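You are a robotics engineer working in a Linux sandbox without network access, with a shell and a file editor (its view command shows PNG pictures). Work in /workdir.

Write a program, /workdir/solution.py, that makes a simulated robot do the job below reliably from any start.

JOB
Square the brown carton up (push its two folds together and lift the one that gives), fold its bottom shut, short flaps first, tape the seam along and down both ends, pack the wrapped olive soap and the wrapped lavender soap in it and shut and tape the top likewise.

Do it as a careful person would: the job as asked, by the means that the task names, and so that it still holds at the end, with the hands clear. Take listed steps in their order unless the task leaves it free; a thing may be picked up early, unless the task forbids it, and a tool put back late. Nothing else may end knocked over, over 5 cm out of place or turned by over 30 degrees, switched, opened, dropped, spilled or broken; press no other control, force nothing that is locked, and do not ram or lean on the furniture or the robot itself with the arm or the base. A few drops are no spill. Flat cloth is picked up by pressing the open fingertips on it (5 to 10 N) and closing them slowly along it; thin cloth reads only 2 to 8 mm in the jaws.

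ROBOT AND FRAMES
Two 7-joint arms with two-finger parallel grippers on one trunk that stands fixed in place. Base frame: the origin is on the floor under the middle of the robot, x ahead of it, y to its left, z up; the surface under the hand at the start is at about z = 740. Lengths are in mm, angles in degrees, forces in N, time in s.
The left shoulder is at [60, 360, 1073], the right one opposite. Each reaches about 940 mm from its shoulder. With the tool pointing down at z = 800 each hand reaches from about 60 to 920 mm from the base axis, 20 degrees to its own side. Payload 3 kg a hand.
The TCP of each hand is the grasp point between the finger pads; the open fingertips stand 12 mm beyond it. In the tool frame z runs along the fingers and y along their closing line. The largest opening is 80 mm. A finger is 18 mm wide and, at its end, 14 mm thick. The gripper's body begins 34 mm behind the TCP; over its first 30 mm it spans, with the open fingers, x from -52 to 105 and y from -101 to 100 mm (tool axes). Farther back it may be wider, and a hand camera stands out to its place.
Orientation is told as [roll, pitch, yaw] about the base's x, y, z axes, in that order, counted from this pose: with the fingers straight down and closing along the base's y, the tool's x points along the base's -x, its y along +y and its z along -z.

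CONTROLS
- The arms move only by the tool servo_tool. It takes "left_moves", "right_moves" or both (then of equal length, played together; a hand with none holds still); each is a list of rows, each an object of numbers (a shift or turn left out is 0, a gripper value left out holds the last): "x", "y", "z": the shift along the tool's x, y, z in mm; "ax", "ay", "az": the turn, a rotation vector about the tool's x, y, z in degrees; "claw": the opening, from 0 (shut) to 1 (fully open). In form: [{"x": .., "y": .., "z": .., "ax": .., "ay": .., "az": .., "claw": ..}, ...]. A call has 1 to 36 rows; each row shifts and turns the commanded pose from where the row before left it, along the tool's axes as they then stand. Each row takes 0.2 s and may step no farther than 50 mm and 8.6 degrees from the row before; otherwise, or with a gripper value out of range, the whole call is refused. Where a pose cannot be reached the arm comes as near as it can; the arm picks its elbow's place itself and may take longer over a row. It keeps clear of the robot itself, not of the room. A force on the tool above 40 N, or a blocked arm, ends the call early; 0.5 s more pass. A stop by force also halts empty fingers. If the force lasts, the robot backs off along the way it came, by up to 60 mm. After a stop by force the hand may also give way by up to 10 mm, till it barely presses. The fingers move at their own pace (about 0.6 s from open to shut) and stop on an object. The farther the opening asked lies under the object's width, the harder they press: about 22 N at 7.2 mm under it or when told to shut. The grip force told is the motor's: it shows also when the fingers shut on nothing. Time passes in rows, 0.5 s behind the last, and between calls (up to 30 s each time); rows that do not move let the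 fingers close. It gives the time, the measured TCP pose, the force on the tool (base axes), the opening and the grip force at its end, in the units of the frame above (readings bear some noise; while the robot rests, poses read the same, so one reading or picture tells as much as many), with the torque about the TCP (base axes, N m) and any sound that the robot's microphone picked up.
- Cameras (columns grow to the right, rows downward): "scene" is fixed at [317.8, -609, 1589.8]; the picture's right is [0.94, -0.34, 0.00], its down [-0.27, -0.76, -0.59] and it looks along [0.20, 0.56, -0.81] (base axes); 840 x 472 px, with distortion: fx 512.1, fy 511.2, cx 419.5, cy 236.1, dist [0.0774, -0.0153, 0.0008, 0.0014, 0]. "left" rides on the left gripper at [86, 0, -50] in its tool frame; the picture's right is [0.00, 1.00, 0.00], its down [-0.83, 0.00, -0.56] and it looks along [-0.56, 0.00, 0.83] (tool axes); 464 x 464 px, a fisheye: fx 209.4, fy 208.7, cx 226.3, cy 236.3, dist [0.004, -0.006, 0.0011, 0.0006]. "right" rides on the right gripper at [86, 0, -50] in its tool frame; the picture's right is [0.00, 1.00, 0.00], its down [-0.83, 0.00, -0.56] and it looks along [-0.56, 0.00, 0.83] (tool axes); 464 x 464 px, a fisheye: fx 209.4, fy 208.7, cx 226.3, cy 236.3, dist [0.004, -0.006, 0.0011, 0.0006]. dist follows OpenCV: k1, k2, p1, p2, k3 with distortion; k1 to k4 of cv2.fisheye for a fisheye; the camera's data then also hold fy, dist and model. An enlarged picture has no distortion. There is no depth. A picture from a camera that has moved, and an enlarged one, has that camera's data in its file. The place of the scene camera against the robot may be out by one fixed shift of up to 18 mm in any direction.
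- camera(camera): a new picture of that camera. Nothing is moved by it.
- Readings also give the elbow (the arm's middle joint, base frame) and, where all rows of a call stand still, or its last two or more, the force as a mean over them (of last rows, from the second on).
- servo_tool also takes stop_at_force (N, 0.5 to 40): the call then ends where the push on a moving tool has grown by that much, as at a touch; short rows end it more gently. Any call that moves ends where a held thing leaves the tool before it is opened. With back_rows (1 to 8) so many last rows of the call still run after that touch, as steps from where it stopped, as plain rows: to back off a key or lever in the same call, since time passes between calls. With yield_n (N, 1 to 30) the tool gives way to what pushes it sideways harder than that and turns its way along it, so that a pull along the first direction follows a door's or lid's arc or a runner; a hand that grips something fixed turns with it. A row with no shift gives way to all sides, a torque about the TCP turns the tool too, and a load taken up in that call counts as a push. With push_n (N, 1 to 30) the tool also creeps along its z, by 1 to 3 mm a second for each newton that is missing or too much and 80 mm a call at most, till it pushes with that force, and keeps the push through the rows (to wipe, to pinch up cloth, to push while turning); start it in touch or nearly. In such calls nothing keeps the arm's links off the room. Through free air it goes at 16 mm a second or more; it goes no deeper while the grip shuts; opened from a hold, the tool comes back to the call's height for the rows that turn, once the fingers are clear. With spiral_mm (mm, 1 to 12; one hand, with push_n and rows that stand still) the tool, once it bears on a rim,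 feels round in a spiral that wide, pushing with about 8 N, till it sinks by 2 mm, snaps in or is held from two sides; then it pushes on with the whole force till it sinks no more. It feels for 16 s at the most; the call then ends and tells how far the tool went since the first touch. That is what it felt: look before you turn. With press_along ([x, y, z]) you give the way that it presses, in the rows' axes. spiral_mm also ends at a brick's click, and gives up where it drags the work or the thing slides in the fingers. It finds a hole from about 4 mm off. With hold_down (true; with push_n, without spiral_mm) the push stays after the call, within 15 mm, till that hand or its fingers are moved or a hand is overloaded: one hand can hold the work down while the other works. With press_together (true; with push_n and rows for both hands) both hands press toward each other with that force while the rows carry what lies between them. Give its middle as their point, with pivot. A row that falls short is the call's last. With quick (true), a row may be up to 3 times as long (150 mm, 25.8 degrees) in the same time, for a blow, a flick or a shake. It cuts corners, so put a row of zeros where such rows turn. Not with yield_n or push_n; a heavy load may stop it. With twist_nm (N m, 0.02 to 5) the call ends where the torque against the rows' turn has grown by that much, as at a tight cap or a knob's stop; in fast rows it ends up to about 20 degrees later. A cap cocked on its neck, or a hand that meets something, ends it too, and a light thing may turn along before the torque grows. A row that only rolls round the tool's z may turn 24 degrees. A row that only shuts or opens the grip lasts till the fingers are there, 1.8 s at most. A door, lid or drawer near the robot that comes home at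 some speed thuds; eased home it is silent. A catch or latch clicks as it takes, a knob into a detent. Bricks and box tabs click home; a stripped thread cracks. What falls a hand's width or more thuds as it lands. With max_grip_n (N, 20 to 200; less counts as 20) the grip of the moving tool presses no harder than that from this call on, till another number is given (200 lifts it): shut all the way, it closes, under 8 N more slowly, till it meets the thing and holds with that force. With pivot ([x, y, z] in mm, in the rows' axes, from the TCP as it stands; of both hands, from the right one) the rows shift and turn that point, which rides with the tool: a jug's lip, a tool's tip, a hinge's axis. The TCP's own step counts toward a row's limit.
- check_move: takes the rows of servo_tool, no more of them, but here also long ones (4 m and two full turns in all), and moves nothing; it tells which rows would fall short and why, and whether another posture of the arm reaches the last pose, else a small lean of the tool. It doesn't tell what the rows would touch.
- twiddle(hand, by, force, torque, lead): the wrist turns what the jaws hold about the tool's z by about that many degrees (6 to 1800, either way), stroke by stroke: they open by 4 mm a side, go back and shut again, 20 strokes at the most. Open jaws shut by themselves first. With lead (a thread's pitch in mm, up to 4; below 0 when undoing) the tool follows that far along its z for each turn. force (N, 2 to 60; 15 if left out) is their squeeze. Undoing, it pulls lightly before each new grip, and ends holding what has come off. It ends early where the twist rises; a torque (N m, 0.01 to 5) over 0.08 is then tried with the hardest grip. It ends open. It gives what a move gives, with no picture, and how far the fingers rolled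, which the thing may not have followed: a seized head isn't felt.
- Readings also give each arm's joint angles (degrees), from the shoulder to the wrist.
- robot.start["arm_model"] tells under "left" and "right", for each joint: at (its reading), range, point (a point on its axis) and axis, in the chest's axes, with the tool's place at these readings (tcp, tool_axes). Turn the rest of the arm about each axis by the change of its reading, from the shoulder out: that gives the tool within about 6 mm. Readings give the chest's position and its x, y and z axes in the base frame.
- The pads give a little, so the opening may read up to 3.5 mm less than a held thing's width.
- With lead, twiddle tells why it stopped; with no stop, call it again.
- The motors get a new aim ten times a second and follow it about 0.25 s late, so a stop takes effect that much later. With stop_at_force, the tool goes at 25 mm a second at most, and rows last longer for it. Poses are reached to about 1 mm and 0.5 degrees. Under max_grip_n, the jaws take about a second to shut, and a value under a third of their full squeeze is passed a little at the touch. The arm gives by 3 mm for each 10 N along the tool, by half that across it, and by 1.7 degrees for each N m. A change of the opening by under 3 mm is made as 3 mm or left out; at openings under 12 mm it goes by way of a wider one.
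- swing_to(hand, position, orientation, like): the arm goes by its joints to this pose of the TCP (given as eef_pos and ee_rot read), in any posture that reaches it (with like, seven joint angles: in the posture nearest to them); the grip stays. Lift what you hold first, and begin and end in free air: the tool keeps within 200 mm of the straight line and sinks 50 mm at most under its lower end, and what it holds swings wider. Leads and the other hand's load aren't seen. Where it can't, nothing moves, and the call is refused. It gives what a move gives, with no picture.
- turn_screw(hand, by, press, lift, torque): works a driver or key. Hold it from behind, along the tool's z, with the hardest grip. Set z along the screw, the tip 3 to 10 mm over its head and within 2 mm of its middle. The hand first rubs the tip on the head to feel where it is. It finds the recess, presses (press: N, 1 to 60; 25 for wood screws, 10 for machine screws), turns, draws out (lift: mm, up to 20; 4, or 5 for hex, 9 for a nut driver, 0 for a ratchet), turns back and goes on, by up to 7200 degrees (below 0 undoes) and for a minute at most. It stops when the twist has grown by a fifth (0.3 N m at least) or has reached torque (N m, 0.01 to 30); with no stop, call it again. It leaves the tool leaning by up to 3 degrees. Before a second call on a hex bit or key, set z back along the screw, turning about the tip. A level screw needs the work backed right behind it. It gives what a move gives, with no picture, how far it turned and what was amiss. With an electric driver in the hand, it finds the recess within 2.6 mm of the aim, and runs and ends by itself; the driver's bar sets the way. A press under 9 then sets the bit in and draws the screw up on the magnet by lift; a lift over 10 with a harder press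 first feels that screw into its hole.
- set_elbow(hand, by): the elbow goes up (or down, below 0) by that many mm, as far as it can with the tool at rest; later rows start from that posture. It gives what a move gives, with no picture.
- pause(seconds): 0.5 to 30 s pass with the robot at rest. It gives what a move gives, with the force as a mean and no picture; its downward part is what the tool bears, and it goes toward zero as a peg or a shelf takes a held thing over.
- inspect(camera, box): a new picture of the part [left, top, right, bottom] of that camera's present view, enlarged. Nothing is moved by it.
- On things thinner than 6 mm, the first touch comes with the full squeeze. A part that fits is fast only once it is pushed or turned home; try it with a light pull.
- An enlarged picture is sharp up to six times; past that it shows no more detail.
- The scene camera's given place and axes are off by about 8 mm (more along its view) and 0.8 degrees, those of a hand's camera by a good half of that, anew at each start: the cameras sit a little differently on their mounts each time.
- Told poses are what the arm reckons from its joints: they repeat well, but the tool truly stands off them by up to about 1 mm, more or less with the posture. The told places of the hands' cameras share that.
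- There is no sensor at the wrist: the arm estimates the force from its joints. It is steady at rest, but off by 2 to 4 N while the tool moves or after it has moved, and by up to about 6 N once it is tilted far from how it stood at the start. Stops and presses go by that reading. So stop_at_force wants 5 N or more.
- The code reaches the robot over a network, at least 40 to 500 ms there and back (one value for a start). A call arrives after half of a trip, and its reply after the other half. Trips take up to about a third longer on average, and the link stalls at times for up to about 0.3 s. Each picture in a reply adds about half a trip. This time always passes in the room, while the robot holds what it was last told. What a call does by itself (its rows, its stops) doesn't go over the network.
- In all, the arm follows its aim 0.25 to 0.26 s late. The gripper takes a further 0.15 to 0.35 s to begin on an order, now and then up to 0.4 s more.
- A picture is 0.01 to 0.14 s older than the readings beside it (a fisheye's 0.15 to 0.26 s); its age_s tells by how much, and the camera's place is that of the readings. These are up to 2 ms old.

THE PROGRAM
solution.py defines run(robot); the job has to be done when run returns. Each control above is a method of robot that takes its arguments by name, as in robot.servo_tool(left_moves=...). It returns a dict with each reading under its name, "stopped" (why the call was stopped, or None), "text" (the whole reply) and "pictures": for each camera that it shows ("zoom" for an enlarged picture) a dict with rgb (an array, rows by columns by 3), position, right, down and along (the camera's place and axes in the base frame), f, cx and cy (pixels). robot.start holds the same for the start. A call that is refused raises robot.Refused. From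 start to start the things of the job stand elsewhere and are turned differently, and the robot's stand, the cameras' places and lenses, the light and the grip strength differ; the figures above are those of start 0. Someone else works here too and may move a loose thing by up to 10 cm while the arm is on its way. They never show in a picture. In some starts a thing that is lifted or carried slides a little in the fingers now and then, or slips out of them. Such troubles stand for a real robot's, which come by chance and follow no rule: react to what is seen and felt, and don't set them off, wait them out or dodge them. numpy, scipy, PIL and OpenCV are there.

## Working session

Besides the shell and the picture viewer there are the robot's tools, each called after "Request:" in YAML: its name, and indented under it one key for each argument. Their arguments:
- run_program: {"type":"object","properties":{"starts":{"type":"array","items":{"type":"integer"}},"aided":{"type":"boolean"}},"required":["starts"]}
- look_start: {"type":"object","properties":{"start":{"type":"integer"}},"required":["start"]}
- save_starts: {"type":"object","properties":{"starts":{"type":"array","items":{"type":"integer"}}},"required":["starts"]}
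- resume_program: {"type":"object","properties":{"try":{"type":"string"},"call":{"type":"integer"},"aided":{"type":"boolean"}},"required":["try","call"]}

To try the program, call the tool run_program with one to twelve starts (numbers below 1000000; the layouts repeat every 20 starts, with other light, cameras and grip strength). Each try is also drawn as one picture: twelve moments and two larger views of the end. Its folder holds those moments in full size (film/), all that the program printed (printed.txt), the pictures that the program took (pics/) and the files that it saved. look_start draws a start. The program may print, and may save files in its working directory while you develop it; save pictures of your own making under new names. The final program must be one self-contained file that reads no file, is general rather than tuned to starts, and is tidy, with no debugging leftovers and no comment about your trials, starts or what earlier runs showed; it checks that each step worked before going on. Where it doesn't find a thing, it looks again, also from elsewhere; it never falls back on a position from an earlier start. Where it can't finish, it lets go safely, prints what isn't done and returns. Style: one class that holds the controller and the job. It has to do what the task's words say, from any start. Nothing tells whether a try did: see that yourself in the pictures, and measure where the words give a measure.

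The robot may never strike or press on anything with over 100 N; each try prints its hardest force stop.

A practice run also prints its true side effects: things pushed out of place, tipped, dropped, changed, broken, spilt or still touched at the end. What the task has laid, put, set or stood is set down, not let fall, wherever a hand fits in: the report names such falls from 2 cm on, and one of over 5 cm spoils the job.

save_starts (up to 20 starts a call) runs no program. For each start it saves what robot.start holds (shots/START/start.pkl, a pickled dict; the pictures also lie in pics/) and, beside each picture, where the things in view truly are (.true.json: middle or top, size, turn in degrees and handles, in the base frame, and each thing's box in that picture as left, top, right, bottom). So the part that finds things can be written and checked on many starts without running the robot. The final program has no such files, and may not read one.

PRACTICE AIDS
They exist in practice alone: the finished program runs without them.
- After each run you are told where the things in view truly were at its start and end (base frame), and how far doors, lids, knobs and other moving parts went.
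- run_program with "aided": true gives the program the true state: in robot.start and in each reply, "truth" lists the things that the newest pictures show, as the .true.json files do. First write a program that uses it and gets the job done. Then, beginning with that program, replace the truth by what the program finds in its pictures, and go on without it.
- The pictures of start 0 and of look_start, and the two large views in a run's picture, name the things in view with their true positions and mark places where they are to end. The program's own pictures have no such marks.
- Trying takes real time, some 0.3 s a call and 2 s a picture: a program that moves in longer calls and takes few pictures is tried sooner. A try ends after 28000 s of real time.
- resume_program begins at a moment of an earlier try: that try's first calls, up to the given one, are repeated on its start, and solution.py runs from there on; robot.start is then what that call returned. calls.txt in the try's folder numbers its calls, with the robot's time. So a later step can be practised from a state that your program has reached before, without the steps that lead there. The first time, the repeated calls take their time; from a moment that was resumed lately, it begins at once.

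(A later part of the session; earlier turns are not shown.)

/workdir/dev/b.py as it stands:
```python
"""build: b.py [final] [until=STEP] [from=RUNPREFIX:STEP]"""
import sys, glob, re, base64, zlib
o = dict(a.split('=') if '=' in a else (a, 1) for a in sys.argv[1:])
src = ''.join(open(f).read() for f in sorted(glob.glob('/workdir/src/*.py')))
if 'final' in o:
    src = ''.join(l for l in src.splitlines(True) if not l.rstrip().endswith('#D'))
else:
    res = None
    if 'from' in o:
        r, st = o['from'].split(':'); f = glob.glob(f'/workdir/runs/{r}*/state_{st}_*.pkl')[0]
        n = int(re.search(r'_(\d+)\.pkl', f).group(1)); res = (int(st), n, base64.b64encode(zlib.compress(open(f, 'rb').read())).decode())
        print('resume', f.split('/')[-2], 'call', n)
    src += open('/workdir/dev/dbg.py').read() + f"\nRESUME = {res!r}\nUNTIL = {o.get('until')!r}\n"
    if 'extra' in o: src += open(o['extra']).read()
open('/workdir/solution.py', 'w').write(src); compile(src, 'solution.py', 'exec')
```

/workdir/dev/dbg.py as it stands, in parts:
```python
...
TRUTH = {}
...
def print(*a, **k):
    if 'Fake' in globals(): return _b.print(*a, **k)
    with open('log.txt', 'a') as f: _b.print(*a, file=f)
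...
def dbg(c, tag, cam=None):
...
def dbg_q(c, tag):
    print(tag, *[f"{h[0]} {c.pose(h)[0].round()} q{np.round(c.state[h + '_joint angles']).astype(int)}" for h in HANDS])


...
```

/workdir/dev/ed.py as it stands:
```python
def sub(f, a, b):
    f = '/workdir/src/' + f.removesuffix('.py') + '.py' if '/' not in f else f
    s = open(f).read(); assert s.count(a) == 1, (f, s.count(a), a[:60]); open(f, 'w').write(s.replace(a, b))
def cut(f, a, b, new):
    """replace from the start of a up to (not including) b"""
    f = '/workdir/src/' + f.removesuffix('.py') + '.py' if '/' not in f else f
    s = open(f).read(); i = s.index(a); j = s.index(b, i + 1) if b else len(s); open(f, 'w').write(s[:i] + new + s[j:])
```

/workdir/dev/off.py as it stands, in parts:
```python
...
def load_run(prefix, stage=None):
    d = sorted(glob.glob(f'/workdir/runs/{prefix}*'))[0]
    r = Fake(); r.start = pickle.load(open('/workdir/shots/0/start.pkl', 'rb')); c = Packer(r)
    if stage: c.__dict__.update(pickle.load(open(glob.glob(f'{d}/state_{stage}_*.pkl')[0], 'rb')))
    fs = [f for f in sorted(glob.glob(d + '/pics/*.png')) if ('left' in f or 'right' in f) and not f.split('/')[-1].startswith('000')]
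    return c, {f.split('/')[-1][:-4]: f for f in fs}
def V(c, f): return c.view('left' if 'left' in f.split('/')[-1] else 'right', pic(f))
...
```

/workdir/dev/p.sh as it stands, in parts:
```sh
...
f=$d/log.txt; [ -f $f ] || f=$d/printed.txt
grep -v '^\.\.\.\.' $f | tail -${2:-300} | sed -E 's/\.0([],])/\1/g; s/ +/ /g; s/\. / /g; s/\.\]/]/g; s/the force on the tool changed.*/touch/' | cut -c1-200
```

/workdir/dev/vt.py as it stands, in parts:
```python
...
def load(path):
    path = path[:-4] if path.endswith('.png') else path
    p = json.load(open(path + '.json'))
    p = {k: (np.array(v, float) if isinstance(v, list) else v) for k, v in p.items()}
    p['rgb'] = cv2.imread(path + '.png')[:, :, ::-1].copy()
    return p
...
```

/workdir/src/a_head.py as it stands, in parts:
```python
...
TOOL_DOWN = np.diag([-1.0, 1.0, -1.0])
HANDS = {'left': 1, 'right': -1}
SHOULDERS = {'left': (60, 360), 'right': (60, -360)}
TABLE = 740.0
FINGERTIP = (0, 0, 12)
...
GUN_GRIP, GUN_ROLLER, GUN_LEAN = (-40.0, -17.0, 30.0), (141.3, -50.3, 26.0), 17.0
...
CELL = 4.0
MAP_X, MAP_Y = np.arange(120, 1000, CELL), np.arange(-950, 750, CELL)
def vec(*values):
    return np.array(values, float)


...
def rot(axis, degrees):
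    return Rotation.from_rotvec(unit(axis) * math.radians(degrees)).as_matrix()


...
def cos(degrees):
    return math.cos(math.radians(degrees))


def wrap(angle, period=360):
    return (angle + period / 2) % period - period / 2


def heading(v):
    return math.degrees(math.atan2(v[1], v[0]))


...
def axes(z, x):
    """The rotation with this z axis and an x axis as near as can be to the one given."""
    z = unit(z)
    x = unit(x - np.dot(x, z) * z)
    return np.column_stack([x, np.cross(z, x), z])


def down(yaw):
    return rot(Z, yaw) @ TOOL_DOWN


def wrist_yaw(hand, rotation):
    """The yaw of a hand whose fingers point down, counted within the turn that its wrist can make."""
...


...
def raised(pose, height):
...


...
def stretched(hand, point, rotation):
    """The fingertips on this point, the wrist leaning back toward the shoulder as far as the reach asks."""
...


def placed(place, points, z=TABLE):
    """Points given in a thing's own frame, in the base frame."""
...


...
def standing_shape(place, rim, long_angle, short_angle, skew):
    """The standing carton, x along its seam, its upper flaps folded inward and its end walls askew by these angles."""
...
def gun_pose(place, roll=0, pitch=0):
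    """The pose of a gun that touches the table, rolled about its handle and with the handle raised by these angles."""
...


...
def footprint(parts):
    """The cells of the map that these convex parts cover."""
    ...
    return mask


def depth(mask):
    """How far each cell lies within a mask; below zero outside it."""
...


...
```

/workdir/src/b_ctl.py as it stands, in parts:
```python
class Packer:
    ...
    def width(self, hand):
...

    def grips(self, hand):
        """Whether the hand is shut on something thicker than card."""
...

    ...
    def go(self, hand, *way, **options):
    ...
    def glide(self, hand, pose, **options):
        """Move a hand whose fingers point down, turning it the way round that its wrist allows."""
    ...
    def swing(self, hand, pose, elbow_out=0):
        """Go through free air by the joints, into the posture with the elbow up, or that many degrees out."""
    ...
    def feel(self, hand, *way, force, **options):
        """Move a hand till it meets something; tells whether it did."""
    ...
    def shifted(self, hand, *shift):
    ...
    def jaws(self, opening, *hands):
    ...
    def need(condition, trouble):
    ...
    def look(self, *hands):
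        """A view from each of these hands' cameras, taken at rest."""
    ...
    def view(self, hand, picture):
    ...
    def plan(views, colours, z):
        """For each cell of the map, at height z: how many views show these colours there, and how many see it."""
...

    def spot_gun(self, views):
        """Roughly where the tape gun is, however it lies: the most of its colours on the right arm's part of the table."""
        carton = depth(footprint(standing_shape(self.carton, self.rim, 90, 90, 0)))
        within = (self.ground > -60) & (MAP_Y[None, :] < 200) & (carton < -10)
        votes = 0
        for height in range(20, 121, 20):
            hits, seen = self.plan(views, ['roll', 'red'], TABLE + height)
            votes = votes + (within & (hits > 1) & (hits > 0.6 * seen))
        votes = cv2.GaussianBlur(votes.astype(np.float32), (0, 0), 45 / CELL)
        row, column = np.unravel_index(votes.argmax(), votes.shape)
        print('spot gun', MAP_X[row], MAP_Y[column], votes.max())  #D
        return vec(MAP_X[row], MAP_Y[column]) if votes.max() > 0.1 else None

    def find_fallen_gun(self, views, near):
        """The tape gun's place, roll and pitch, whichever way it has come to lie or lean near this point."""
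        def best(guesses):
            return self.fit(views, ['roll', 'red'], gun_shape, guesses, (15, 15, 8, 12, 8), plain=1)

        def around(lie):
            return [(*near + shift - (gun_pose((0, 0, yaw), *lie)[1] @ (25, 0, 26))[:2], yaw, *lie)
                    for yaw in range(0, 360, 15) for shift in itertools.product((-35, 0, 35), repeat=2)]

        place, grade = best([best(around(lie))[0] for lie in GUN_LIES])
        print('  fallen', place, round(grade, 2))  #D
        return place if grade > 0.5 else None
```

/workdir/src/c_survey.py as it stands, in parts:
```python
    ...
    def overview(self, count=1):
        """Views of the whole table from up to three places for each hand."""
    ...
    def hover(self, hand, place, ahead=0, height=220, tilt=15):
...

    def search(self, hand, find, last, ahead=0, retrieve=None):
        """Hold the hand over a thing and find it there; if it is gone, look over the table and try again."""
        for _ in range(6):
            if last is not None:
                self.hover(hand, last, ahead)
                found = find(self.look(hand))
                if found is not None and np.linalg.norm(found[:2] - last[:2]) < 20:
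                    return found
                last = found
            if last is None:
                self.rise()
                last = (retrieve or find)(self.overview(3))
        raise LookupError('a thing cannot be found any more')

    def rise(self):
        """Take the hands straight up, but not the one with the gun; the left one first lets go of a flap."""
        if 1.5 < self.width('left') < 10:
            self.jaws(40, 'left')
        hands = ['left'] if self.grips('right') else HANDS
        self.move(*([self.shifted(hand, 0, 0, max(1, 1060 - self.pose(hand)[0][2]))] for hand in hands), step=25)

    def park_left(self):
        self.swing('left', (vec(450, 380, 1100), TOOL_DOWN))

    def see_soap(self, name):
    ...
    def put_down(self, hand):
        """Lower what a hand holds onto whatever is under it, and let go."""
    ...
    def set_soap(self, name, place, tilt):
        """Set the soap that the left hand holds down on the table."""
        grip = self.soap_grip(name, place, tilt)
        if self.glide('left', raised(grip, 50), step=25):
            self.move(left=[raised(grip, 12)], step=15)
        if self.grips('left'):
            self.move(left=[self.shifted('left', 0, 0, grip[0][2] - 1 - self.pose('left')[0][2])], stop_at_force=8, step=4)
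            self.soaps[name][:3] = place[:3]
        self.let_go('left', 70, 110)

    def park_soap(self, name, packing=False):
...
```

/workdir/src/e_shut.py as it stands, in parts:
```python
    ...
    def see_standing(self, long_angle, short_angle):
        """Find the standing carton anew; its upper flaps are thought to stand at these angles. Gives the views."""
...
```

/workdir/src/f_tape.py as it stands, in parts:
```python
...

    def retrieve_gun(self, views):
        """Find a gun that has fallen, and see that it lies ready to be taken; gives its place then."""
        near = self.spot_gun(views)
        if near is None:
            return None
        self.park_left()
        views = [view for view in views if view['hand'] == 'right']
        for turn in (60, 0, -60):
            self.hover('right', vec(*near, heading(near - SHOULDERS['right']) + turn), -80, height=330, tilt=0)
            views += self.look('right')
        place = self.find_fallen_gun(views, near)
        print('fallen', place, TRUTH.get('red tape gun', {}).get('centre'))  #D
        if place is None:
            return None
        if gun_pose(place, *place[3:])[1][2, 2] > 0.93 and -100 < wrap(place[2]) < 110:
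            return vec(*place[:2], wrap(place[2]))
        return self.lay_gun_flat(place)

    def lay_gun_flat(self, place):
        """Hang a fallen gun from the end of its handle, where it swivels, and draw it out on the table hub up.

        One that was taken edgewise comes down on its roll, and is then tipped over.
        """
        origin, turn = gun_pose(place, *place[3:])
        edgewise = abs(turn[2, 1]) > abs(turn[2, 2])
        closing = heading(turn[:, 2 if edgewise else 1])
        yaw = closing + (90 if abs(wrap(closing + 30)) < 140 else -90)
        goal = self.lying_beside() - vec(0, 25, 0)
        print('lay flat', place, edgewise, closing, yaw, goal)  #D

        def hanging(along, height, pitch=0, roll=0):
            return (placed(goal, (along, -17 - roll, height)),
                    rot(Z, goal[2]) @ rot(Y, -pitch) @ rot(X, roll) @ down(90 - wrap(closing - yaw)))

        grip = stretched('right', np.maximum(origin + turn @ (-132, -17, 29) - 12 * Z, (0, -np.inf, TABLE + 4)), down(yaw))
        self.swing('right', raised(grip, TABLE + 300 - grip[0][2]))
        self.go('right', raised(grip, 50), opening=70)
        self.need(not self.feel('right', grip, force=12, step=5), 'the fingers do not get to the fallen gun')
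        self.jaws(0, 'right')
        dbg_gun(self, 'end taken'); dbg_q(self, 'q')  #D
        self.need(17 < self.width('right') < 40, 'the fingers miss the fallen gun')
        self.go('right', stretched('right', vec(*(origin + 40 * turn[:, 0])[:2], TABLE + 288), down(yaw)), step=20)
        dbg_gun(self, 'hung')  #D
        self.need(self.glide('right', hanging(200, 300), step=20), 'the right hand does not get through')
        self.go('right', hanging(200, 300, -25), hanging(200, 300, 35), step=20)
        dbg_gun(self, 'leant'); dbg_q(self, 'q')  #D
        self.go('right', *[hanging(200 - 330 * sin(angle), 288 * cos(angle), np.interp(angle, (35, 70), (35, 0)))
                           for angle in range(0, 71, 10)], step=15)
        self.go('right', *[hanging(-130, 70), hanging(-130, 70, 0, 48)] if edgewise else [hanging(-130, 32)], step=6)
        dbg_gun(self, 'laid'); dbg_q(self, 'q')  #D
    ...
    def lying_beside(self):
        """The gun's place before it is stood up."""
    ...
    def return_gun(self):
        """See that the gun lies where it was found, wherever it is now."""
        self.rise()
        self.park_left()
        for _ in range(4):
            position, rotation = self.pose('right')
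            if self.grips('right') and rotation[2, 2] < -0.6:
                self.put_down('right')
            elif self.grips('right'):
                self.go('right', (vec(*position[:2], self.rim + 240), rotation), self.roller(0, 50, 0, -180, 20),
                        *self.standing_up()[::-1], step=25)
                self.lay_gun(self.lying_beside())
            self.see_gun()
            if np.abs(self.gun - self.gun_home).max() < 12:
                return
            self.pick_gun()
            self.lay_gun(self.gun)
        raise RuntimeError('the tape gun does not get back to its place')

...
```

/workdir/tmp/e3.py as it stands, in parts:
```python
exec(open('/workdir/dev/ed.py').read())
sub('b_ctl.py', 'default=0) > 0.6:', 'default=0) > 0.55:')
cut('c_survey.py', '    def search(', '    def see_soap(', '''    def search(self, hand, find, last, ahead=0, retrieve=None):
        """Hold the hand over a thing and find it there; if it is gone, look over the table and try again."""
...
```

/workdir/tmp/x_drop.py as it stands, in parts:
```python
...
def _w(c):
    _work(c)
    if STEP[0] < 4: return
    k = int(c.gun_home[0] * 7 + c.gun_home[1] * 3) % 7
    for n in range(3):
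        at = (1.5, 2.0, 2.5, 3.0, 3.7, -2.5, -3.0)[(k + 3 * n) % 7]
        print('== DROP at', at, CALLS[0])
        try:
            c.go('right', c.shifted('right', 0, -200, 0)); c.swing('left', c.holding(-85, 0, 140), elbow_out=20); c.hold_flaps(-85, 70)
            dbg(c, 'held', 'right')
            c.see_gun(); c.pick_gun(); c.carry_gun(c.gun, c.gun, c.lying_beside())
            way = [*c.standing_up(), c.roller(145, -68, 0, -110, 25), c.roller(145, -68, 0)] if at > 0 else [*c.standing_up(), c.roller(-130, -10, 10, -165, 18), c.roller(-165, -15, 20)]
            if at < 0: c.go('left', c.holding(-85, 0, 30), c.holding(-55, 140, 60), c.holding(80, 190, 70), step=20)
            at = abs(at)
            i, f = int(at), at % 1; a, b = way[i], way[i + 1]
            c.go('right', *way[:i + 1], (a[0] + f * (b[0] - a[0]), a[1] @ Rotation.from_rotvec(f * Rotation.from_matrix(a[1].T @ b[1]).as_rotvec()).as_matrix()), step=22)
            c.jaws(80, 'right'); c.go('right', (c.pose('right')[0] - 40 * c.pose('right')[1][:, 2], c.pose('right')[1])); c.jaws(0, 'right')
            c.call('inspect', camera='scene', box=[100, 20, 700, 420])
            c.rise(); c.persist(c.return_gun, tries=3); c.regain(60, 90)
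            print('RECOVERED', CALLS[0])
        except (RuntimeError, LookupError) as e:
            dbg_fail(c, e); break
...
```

```bash
cd /workdir; for s in 21 6 13 35 9 14; do echo "## $s"; sed -n '/== DROP/,$p' runs/063_start$s/log.txt | grep -v '^q \|^seat\|^grip\|held C\|standing' | sed -E 's/\.0([],])/\1/g; s/ +/ /g; s/\. / /g; s/\.\]/]/g; s/the force on the tool changed.*/touch/; s/true .*FR/FR/; s/FL \[[^]]*\]//' | uniq | cut -c1-125 | head -32; done
```

```text
## 21
== DROP at -3.0 155
gun [ 689.8 -535.8 9.5] [ 689 -536 10]
 >> 172 heard: thud
spot gun 948.0 -414.0 0.09487378
spot gun 952.0 -418.0 0.08893323
spot gun 948.0 -422.0 0.0669866
spot gun 944.0 -418.0 0.032573175
spot gun 948.0 -418.0 0.059902214
spot gun 948.0 -418.0 0.037565652
FAILED a thing cannot be found any more ['persist', 'return_gun', 'see_gun', 'search']
## 6
== DROP at 1.5 134
gun [ 692.4 -486.7 9.9] [ 689 -486 10]
spot gun 532.0 -162.0 1.5182188
 fallen [ 497.1 -151.4 335.4 14.2 -2 ] 0.81
fallen [ 497.1 -151.4 335.4 14.2 -2 ] [490, -155, 769]
gun [ 492.8 -157.4 -24 ] [ 490 -155 -24]
gun [ 695.6 -489.2 10.6] [ 693 -489 10]
RECOVERED 200
== DROP at 3.0 200
gun [ 695.9 -490 10.8] [ 693 -489 10]
spot gun 768.0 146.0 0.41980866
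 fallen [751.1 210.8 266.5 -7.2 -3.2] 0.51
fallen [751.1 210.8 266.5 -7.2 -3.2] [751, 207, 769]
spot gun 764.0 146.0 0.43684053
 fallen [750.1 210.5 266.6 -7.7 -3.1] 0.5
fallen [750.1 210.5 266.6 -7.7 -3.1] [751, 207, 769]
spot gun 768.0 146.0 0.41779295
 fallen [748.8 207.6 264.4 -7.4 -3.1] 0.51
fallen [748.8 207.6 264.4 -7.4 -3.1] [751, 207, 769]
spot gun 768.0 146.0 0.38767332
 fallen [754 210.9 266.7 -6.8 -3.9] 0.5
fallen [754 210.9 266.7 -6.8 -3.9] [751, 207, 769]
spot gun 768.0 146.0 0.42938036
 fallen [758.9 219.7 268.1 -7.2 -0.5] 0.47
fallen None [751, 207, 769]
spot gun 768.0 146.0 0.43870795
 fallen [748.2 208.3 265.6 -7.6 -3.3] 0.51
fallen [748.2 208.3 265.6 -7.6 -3.3] [751, 207, 769]
FAILED a thing cannot be found any more ['persist', 'return_gun', 'see_gun', 'search']
## 13
== DROP at 2.0 160
gun [ 641.8 -486.7 10.7] [ 639 -486 10]
spot gun 564.0 -118.0 1.7025371
 fallen [ 532.9 -108.6 335.2 14.7 -2.1] 0.83
fallen [ 532.9 -108.6 335.2 14.7 -2.1] [527, -113, 769]
gun [ 529.6 -114.3 -23.5] [ 527 -113 -24]
gun [ 643.6 -485.5 10.6] [ 641 -486 10]
RECOVERED 226
== DROP at 3.7 226
gun [ 643.7 -486.6 10.9] [ 641 -486 10]
spot gun 996.0 -274.0 0.16695984
 fallen [1602 -548.9 83.7 75.3 -14.6] 0.0
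fallen None [752, 282, 769]
spot gun 996.0 -278.0 0.14148821
 fallen [1455.6 -205 186.5 -93.3 -47.5] 0.0
fallen None [752, 282, 769]
spot gun 996.0 -278.0 0.15991336
 fallen [1505.1 -255.8 206 -26.9 -70.6] 0.0
fallen None [752, 282, 769]
spot gun 996.0 -274.0 0.15733702
 fallen [1431.5 -178.8 346 -217.2 -143.3] 0.0
fallen None [752, 282, 769]
spot gun 996.0 -274.0 0.1548814
 fallen [1446.5 -184.6 351.5 -217.8 -147.5] 0.0
fallen None [752, 282, 769]
spot gun 996.0 -278.0 0.16431275
 fallen [1484.6 -268.4 210 -44.1 -56.3] 0.0
fallen None [752, 282, 769]
FAILED a thing cannot be found any more ['persist', 'return_gun', 'see_gun', 'search']
## 35
== DROP at 3.7 135
gun [ 589.8 -585.3 10 ] [ 589 -586 10]
gun [ 702.4 -567.5 10.6] [ 702 -567 10]
gun [ 592 -586.7 9.6] [ 591 -587 9]
[187|422s] pinched 2.3 12.8  FR [ -4 -13 4]
[189|429s] down  FR [ -1 -11 3]
RECOVERED 196
== DROP at 1.5 196
gun [ 592.1 -586.5 9.8] [ 591 -587 9]
spot gun 520.0 -122.0 1.6973404
 fallen [ 492.1 -102.5 317.7 15.2 -2.1] 0.78
fallen [ 492.1 -102.5 317.7 15.2 -2.1] [486, -105, 769]
 gun grade 0.8
gun [ 487.5 -105.7 -41 ] [ 486 -105 -42]
gun [ 590.5 -585.4 10 ] [ 590 -586 10]
RECOVERED 262
== DROP at 3.0 262
gun [ 590.5 -585.4 10.4] [ 590 -586 10]
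 >> 278 heard: thud
spot gun 768.0 154.0 0.50667256
 fallen [765.4 237.2 242.3 -95.2 1.3] 0.61
fallen [765.4 237.2 242.3 -95.2 1.3] [798, 227, 803]
lay flat [765.4 237.2 242.3 -95.2 1.3] True -27.59602715104507 62.40397284895493 [ 543 -246.7 -77.9]
 REFUSED right [ 850.5 336.8 1040 ] it found no way there; nothing moved
 >> 311 right hand out of reach, approached as far as the arm can: row 3 (row 3: the arm is stretched; short by 12.0 mm and 3
 >> 312 right hand out of reach, approached as far as the arm can: row 1 (row 1: the arm is stretched; short by 28.0 mm and 6
Trying again, as the right hand does not get through.
spot gun 768.0 154.0 0.5074437
 fallen [764.1 235.2 241.8 -95.5 1.2] 0.61
fallen [764.1 235.2 241.8 -95.5 1.2] [798, 227, 803]
lay flat [764.1 235.2 241.8 -95.5 1.2] True -28.121836234233424 61.87816376576657 [ 543 -246.7 -77.9]
 REFUSED right [ 850.2 334 1040 ] it found no way there; nothing moved
## 9
== DROP at 3.0 134
gun [ 489.9 -534.4 10.1] [ 489 -536 10]
spot gun 868.0 142.0 1.0641549
 fallen [912.3 178.6 258.8 184.6 -4.1] 0.66
fallen [912.3 178.6 258.8 184.6 -4.1] [913, 180, 767]
lay flat [912.3 178.6 258.8 184.6 -4.1] False 169.17678639907425 79.17678639907425 [ 563.9 -269.9 -79.9]
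 REFUSED right [ 953 299.6 1040 ] it found no way there; nothing moved
 >> 183 right hand out of reach, approached as far as the arm can: row 3 (row 3: the arm is stretched; short by 16.0 mm and 4
 >> 184 right hand out of reach, approached as far as the arm can: row 1 (row 1: the arm is stretched; short by 25.0 mm and 5
Trying again, as the right hand does not get through.
spot gun 872.0 142.0 1.0707392
 fallen [912.5 178.3 259.1 184.8 -3.4] 0.66
fallen [912.5 178.3 259.1 184.8 -3.4] [913, 180, 767]
lay flat [912.5 178.3 259.1 184.8 -3.4] False 169.38762770638576 79.38762770638576 [ 563.9 -269.9 -79.9]
 REFUSED right [ 952.8 300 1040 ] it found no way there; nothing moved
 >> 214 right hand out of reach, approached as far as the arm can: row 3 (row 3: the arm is stretched; short by 14.0 mm and 3
 >> 215 right hand out of reach, approached as far as the arm can: row 1 (row 1: the arm is stretched; short by 27.0 mm and 6
Trying again, as the right hand does not get through.
spot gun 868.0 142.0 1.0544919
 fallen [ 912.5 178.4 258.7 -175.5 -4.2] 0.66
fallen [ 912.5 178.4 258.7 -175.5 -4.2] [913, 180, 767]
lay flat [ 912.5 178.4 258.7 -175.5 -4.2] False 169.017060246132 79.01706024613199 [ 563.9 -269.9 -79.9]
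 REFUSED right [ 953.5 299.3 1040 ] it found no way there; nothing moved
 >> 245 right hand out of reach, approached as far as the arm can: row 3 (row 3: the arm is stretched; short by 14.0 mm and 3
 >> 246 right hand out of reach, approached as far as the arm can: row 1 (row 1: the arm is stretched; short by 28.0 mm and 6
FAILED the right hand does not get through ['persist', 'return_gun', 'see_gun', 'search', 'retrieve_gun', 'lay_gun_flat', 'go
## 14
== DROP at -2.5 136
gun [ 489.6 -534.9 10 ] [ 489 -536 10]
spot gun 464.0 66.0 0.4824289
 fallen [499 115 273.3 183.5 -1.4] 0.62
fallen [499 115 273.3 183.5 -1.4] [500, 115, 767]
lay flat [499 115 273.3 183.5 -1.4] False -176.6332496610313 -266.6332496610313 [ 455.9 -181.8 -73.2]
 REFUSED right [ 510.2 247.2 1040 ] it found no way there; nothing moved
 STOP 188 stopped in row 7 (right hand): the force on the tool passed its limit at 45 N (the readings are from after the stop
 STOP 189 stopped in row 8 (right hand): the force on the tool passed its limit at 45 N (the readings are from after the stop
Trying again, as the right hand does not get through.
 REFUSED left [ 450 380 1100] it found no way there; nothing moved
spot gun 464.0 62.0 0.47885826
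 fallen [ 498.2 113.6 273.5 -175.4 -1.8] 0.62
fallen [ 498.2 113.6 273.5 -175.4 -1.8] [500, 114, 767]
lay flat [ 498.2 113.6 273.5 -175.4 -1.8] False -176.39823257207078 -266.3982325720708 [ 455.9 -181.8 -73.2]
 REFUSED right [ 509.6 245.6 1040 ] it found no way there; nothing moved
 STOP 222 stopped in row 7 (right hand): the force on the tool passed its limit at 44 N (the readings are from after the stop
 STOP 223 stopped in row 8 (right hand): the force on the tool passed its limit at 44 N (the readings are from after the stop
Trying again, as the right hand does not get through.
 REFUSED left [ 450 380 1100] it found no way there; nothing moved
spot gun 464.0 66.0 0.4863829
 fallen [498.2 113.5 273.5 185 -2.2] 0.62
fallen [498.2 113.5 273.5 185 -2.2] [500, 114, 767]
lay flat [498.2 113.5 273.5 185 -2.2] False -176.34327599374083 -266.3432759937408 [ 455.9 -181.8 -73.2]
 REFUSED right [ 509.7 245.3 1040 ] it found no way there; nothing moved
 STOP 256 stopped in row 7 (right hand): the force on the tool passed its limit at 45 N (the readings are from after the stop
 STOP 257 stopped in row 8 (right hand): the force on the tool passed its limit at 44 N (the readings are from after the stop
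FAILED the right hand does not get through ['persist', 'return_gun', 'see_gun', 'search', 'retrieve_gun', 'lay_gun_flat', 'go
```

```bash
cd /workdir; cat > tmp/e1.py <<'E'
exec(open('/workdir/dev/ed.py').read())
cut('b_ctl', "    def spot_gun", "    def find_fallen_gun", '''    def spot_gun(self, views):
        """Roughly where the tape gun is, however it lies: where most of its colours are on the bare table."""
        carton = depth(footprint(standing_shape(self.carton, self.rim, 90, 90, 0)))
        within = (self.ground > -40) & (self.fixtures > 0) & (carton < -15)
        votes = 0
        for height in range(20, 121, 20):
            hits, seen = self.plan(views, ['roll', 'red'], TABLE + height)
            votes = votes + (within & (hits > 1) & (hits > 0.45 * seen))
        votes = cv2.GaussianBlur(votes.astype(np.float32), (0, 0), 45 / CELL)
        row, column = np.unravel_index(votes.argmax(), votes.shape)
        print('spot gun', MAP_X[row], MAP_Y[column], votes.max())  #D
        return vec(MAP_X[row], MAP_Y[column]) if votes.max() > 0.2 else None

''')
E
python3 tmp/e1.py
cat > tmp/t12.py <<'E'
exec(open('/workdir/dev/off.py').read())
_p=print
for run,s,cart in (('062','0',0),('062','6',0),('062','13',0),('062','21',0),('062','35',0),('063','21',(544,238,-18)),('063','6',0),('063','13',0),('063','35',0),('063','9',0),('063','14',(439,348,2))):
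    c,P=load_run(f'{run}_start{s}',4); K=sorted(P)
    if cart: c.carton=vec(*cart)
    pos={k:np.array(json.load(open(P[k][:-4]+'.json'))['position']) for k in K}
    st=[i for i,k in enumerate(K[:-5]) if 'left' in k and abs(pos[k][0]-414)<15 and abs(pos[k][1]-200)<15 and pos[k][2]>1150 and int(k[:3])>30]
    res=[]
    for i in st[:4]:
        vs=[V(c,P[k]) for k in K[i:i+6]]; out=[]; print=lambda *a: out.append(a); c.spot_gun(vs); print=_p
        res.append((K[i][:3],int(out[0][1]),int(out[0][2]),round(float(out[0][3]),2)))
    print(run,s,res)
E
python3 tmp/t12.py
```

```text
062 0 [('272', 532, -150, 2.53), ('300', 324, -422, 0.73), ('314', 324, -422, 0.74), ('328', 324, -422, 0.71)]
062 6 [('382', 676, -38, 2.08), ('408', 784, -466, 1.37)]
062 13 [('275', 564, -166, 2.72), ('334', 712, -94, 1.54), ('358', 712, -94, 1.55)]
062 21 [('286', 668, -58, 2.26), ('312', 748, -558, 2.37)]
062 35 [('279', 676, -42, 2.34), ('293', 676, -42, 2.36), ('307', 676, -42, 2.32), ('320', 676, -42, 2.34)]
063 21 [('222', 516, 102, 2.3), ('236', 516, 102, 2.3), ('250', 516, 102, 2.3), ('263', 516, 102, 2.31)]
063 6 [('196', 528, -166, 2.41), ('268', 756, 150, 1.44), ('295', 752, 146, 1.41), ('323', 756, 150, 1.4)]
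063 13 [('225', 564, -126, 2.71), ('297', 740, 246, 1.75), ('321', 744, 246, 1.77), ('345', 740, 246, 1.73)]
063 35 [('267', 516, -126, 2.44), ('337', 780, 170, 1.48), ('371', 776, 170, 1.43), ('404', 776, 166, 1.52)]
063 9 [('197', 856, 146, 1.75), ('231', 856, 146, 1.74), ('265', 856, 146, 1.76)]
063 14 [('199', 468, 62, 0.88), ('240', 468, 62, 0.87), ('280', 468, 62, 0.88)]
```

```bash
cd /workdir; cat > tmp/e1.py <<'E'
exec(open('/workdir/dev/ed.py').read())
sub('b_ctl', "votes.max() > 0.2", "votes.max() > 0.3")
sub('b_ctl', "return place if grade > 0.5 else None", "return place if grade > 0.4 else None")
cut('c_survey', "    def search(self", "    def rise", '''    def search(self, hand, find, last, ahead=0, retrieve=None):
        """Hold the hand over a thing and find it there; if it is gone, look over the table and try again."""
        for _ in range(6):
            if last is not None:
                self.hover(hand, last, ahead)
                found = find(self.look(hand))
                if found is not None and np.linalg.norm(found[:2] - last[:2]) < 20:
                    return found
                last = found
            if last is None:
                self.rise()
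                last = retrieve() if retrieve else find(self.overview(3))
        raise LookupError('a thing cannot be found any more')

''')
sub('c_survey', '''    def park_left(self):
        self.swing('left', (vec(450, 380, 1100), TOOL_DOWN))
''', '''    def park(self, hand):
        self.swing(hand, (vec(450, 380 * HANDS[hand], 1100), TOOL_DOWN))
''')
sub('f_tape', """        self.rise()
        self.park_left()
        for _ in range(4):""", """        self.rise()
        self.park('left')
        for _ in range(4):""")
cut('f_tape', "    def retrieve_gun", "    def lay_gun_flat", '''    def hand_for(self, point):
        """The hand that gets at this point of the table, with the carton standing between the two."""
        across = (point[:2] - self.carton[:2]) @ (rot(Z, self.carton[2]) @ Y)[:2]
        return 'right' if across < 0 and np.linalg.norm(point[:2] - SHOULDERS['right']) < 840 or point[1] < -150 else 'left'

    def retrieve_gun(self):
        """Find a gun that has fallen, and help it toward lying ready to be taken; gives its place then."""
        self.see_standing(60, 90)
        views = self.overview(3)
        near = self.spot_gun(views)
        if near is None:
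            return None
        for hand in HANDS:
            self.park(hand)
        hand = self.hand_for(near)
        for turn in (60, 0, -60):
            self.hover(hand, vec(*near, heading(near - SHOULDERS[hand]) + turn), -80, height=330, tilt=0)
            views += self.look(hand)
        self.park(hand)
        place = self.find_fallen_gun([view for view in views if view['hand'] == hand], near)
        print('fallen', hand, place, TRUTH.get('red tape gun', {}).get('centre'))  #D
        if place is None:
            return None
        origin, turn = gun_pose(place, *place[3:])
        place = vec(*origin[:2], heading(turn[:, 0]))
        if turn[2, 2] > 0.93 and -100 < place[2] < 110 and self.hand_for(placed(place, GUN_GRIP) + 40 * Y) == 'right':
            return place
        if self.hand_for(origin - 132 * turn[:, 0]) == 'right':
            return self.lay_gun_flat(origin, turn)
        return self.lift_gun_over(origin, turn)

    def take_handle(self, hand, point, rotation):
        """Grip the handle of a fallen gun at this point."""
        grip = stretched(hand, vec(*point[:2], max(point[2], TABLE + 17)) + rotation @ FINGERTIP, rotation)
        near = grip[0] - 60 * grip[1][:, 2], grip[1]
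        self.swing(hand, raised(near, TABLE + 300 - near[0][2]))
        self.go(hand, near, opening=70)
        self.need(not self.feel(hand, grip, force=12, step=5), 'the fingers do not get to the fallen gun')
        self.jaws(0, hand)
        dbg(self, f'handle taken {self.width(hand)}'); dbg_q(self, 'q')  #D
        self.need(17 < self.width(hand) < 50, 'the fingers miss the fallen gun')

    def lift_gun_over(self, origin, turn):
        """Take the gun with the left hand, just as it lies, over the carton to the right hand's side."""
        handle, goal = turn[:, 0], self.lying_beside()
        rotation = axes(handle * handle[2] - Z, -handle) @ rot(Y, -GUN_LEAN)
        self.take_handle('left', origin + turn @ (-54, -17, 29), rotation)
        self.go('left', self.shifted('left', 0, 0, 290), step=20)
        over = placed(goal, (-54, -17, 320)), rot(Z, goal[2] - heading(handle)) @ rotation
        self.need(self.glide('left', over, step=20), 'the left hand does not get through')
        self.put_down('left')
        self.park('left')
        return goal

''')
cut('f_tape', "    def lay_gun_flat", "        edgewise =", '''    def lay_gun_flat(self, origin, turn):
        """Hang a fallen gun from the end of its handle, where it swivels, and draw it out on the table hub up.

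        One that was taken edgewise comes down on its roll, and is then tipped over.
        """
''')
sub('f_tape', "print('lay flat', place, edgewise", "print('lay flat', edgewise")
cut('f_tape', "        grip = stretched('right', np.maximum", "        self.go('right', stretched(", "        self.take_handle('right', origin + turn @ (-132, -17, 29), down(yaw))\n")
sub('f_tape', '''        self.rise()
        self.park('left')
''', '''        if self.grips('left'):
            self.put_down('left')
        self.rise()
        self.park('left')
''')
E
python3 tmp/e1.py; grep -n park_left src/*; python3 - <<'E'
exec(open('/workdir/dev/off.py').read())
for lie in ((0,0),(180,0),(-90,49),(90,-7)):
    o,t=gun_pose((500,0,30),*lie); h=t[:,0]; R=axes(h*h[2]-Z,-h)@rot(Y,-GUN_LEAN)
    print(lie, R[:,2].round(2), R[:,0].round(2), round(wrist_yaw('left',R)), (down(30)@rot(Y,-GUN_LEAN))[:,2].round(2), o+t@(-54,-17,29))
E
```

```text
(0, 0) [ 0.2  0.1 -1. ] [-0.8 -0.5 -0.3] 30 [ 0.2  0.1 -1. ] [461.7 -41.7 769. ]
(180, 0) [ 0.2  0.1 -1. ] [-0.8 -0.5 -0.3] 30 [ 0.2  0.1 -1. ] [444.7 -12.3 768. ]
(-90, 49) [-0.5 -0.3 -0.8] [-0.7 -0.4  0.5] 30 [ 0.2  0.1 -1. ] [465.9  13.8 878. ]
(90, -7) [ 0.3  0.2 -0.9] [-0.8 -0.5 -0.4] 30 [ 0.2  0.1 -1. ] [469.9 -50.9 763. ]
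```

```bash
cd /workdir; cat > tmp/e1.py <<'E'
exec(open('/workdir/dev/ed.py').read())
sub('f_tape', "        yaw = closing + (90 if abs(wrap(closing + 30)) < 140 else -90)\n", """        end = origin + turn @ (-132, -17, 29)
        # The camera is to face the carton, and not to stand out over it, where the wrist allows.
        yaw = max(closing + 90, closing - 90,
                  key=lambda yaw: cos(yaw - heading(self.carton[:2] - end[:2])) - 3 * (abs(wrap(yaw - 75)) > 150))
""")
sub('f_tape', "self.take_handle('right', origin + turn @ (-132, -17, 29), down(yaw))", "self.take_handle('right', end, down(yaw))")
E
python3 tmp/e1.py; sed -i 's/at = (1.5, 2.0, 2.5, 3.0, 3.7, -2.5, -3.0)\[(k + 3 \* n) % 7\]/at = (2.4, 2.1, 2.6, 3.0, 3.7, -2.5, -3.0)[(k + 3 * n) % 7]/' tmp/x_drop.py;  python3 dev/b.py until=4 extra=tmp/x_drop.py
```

```text
(no output)
```

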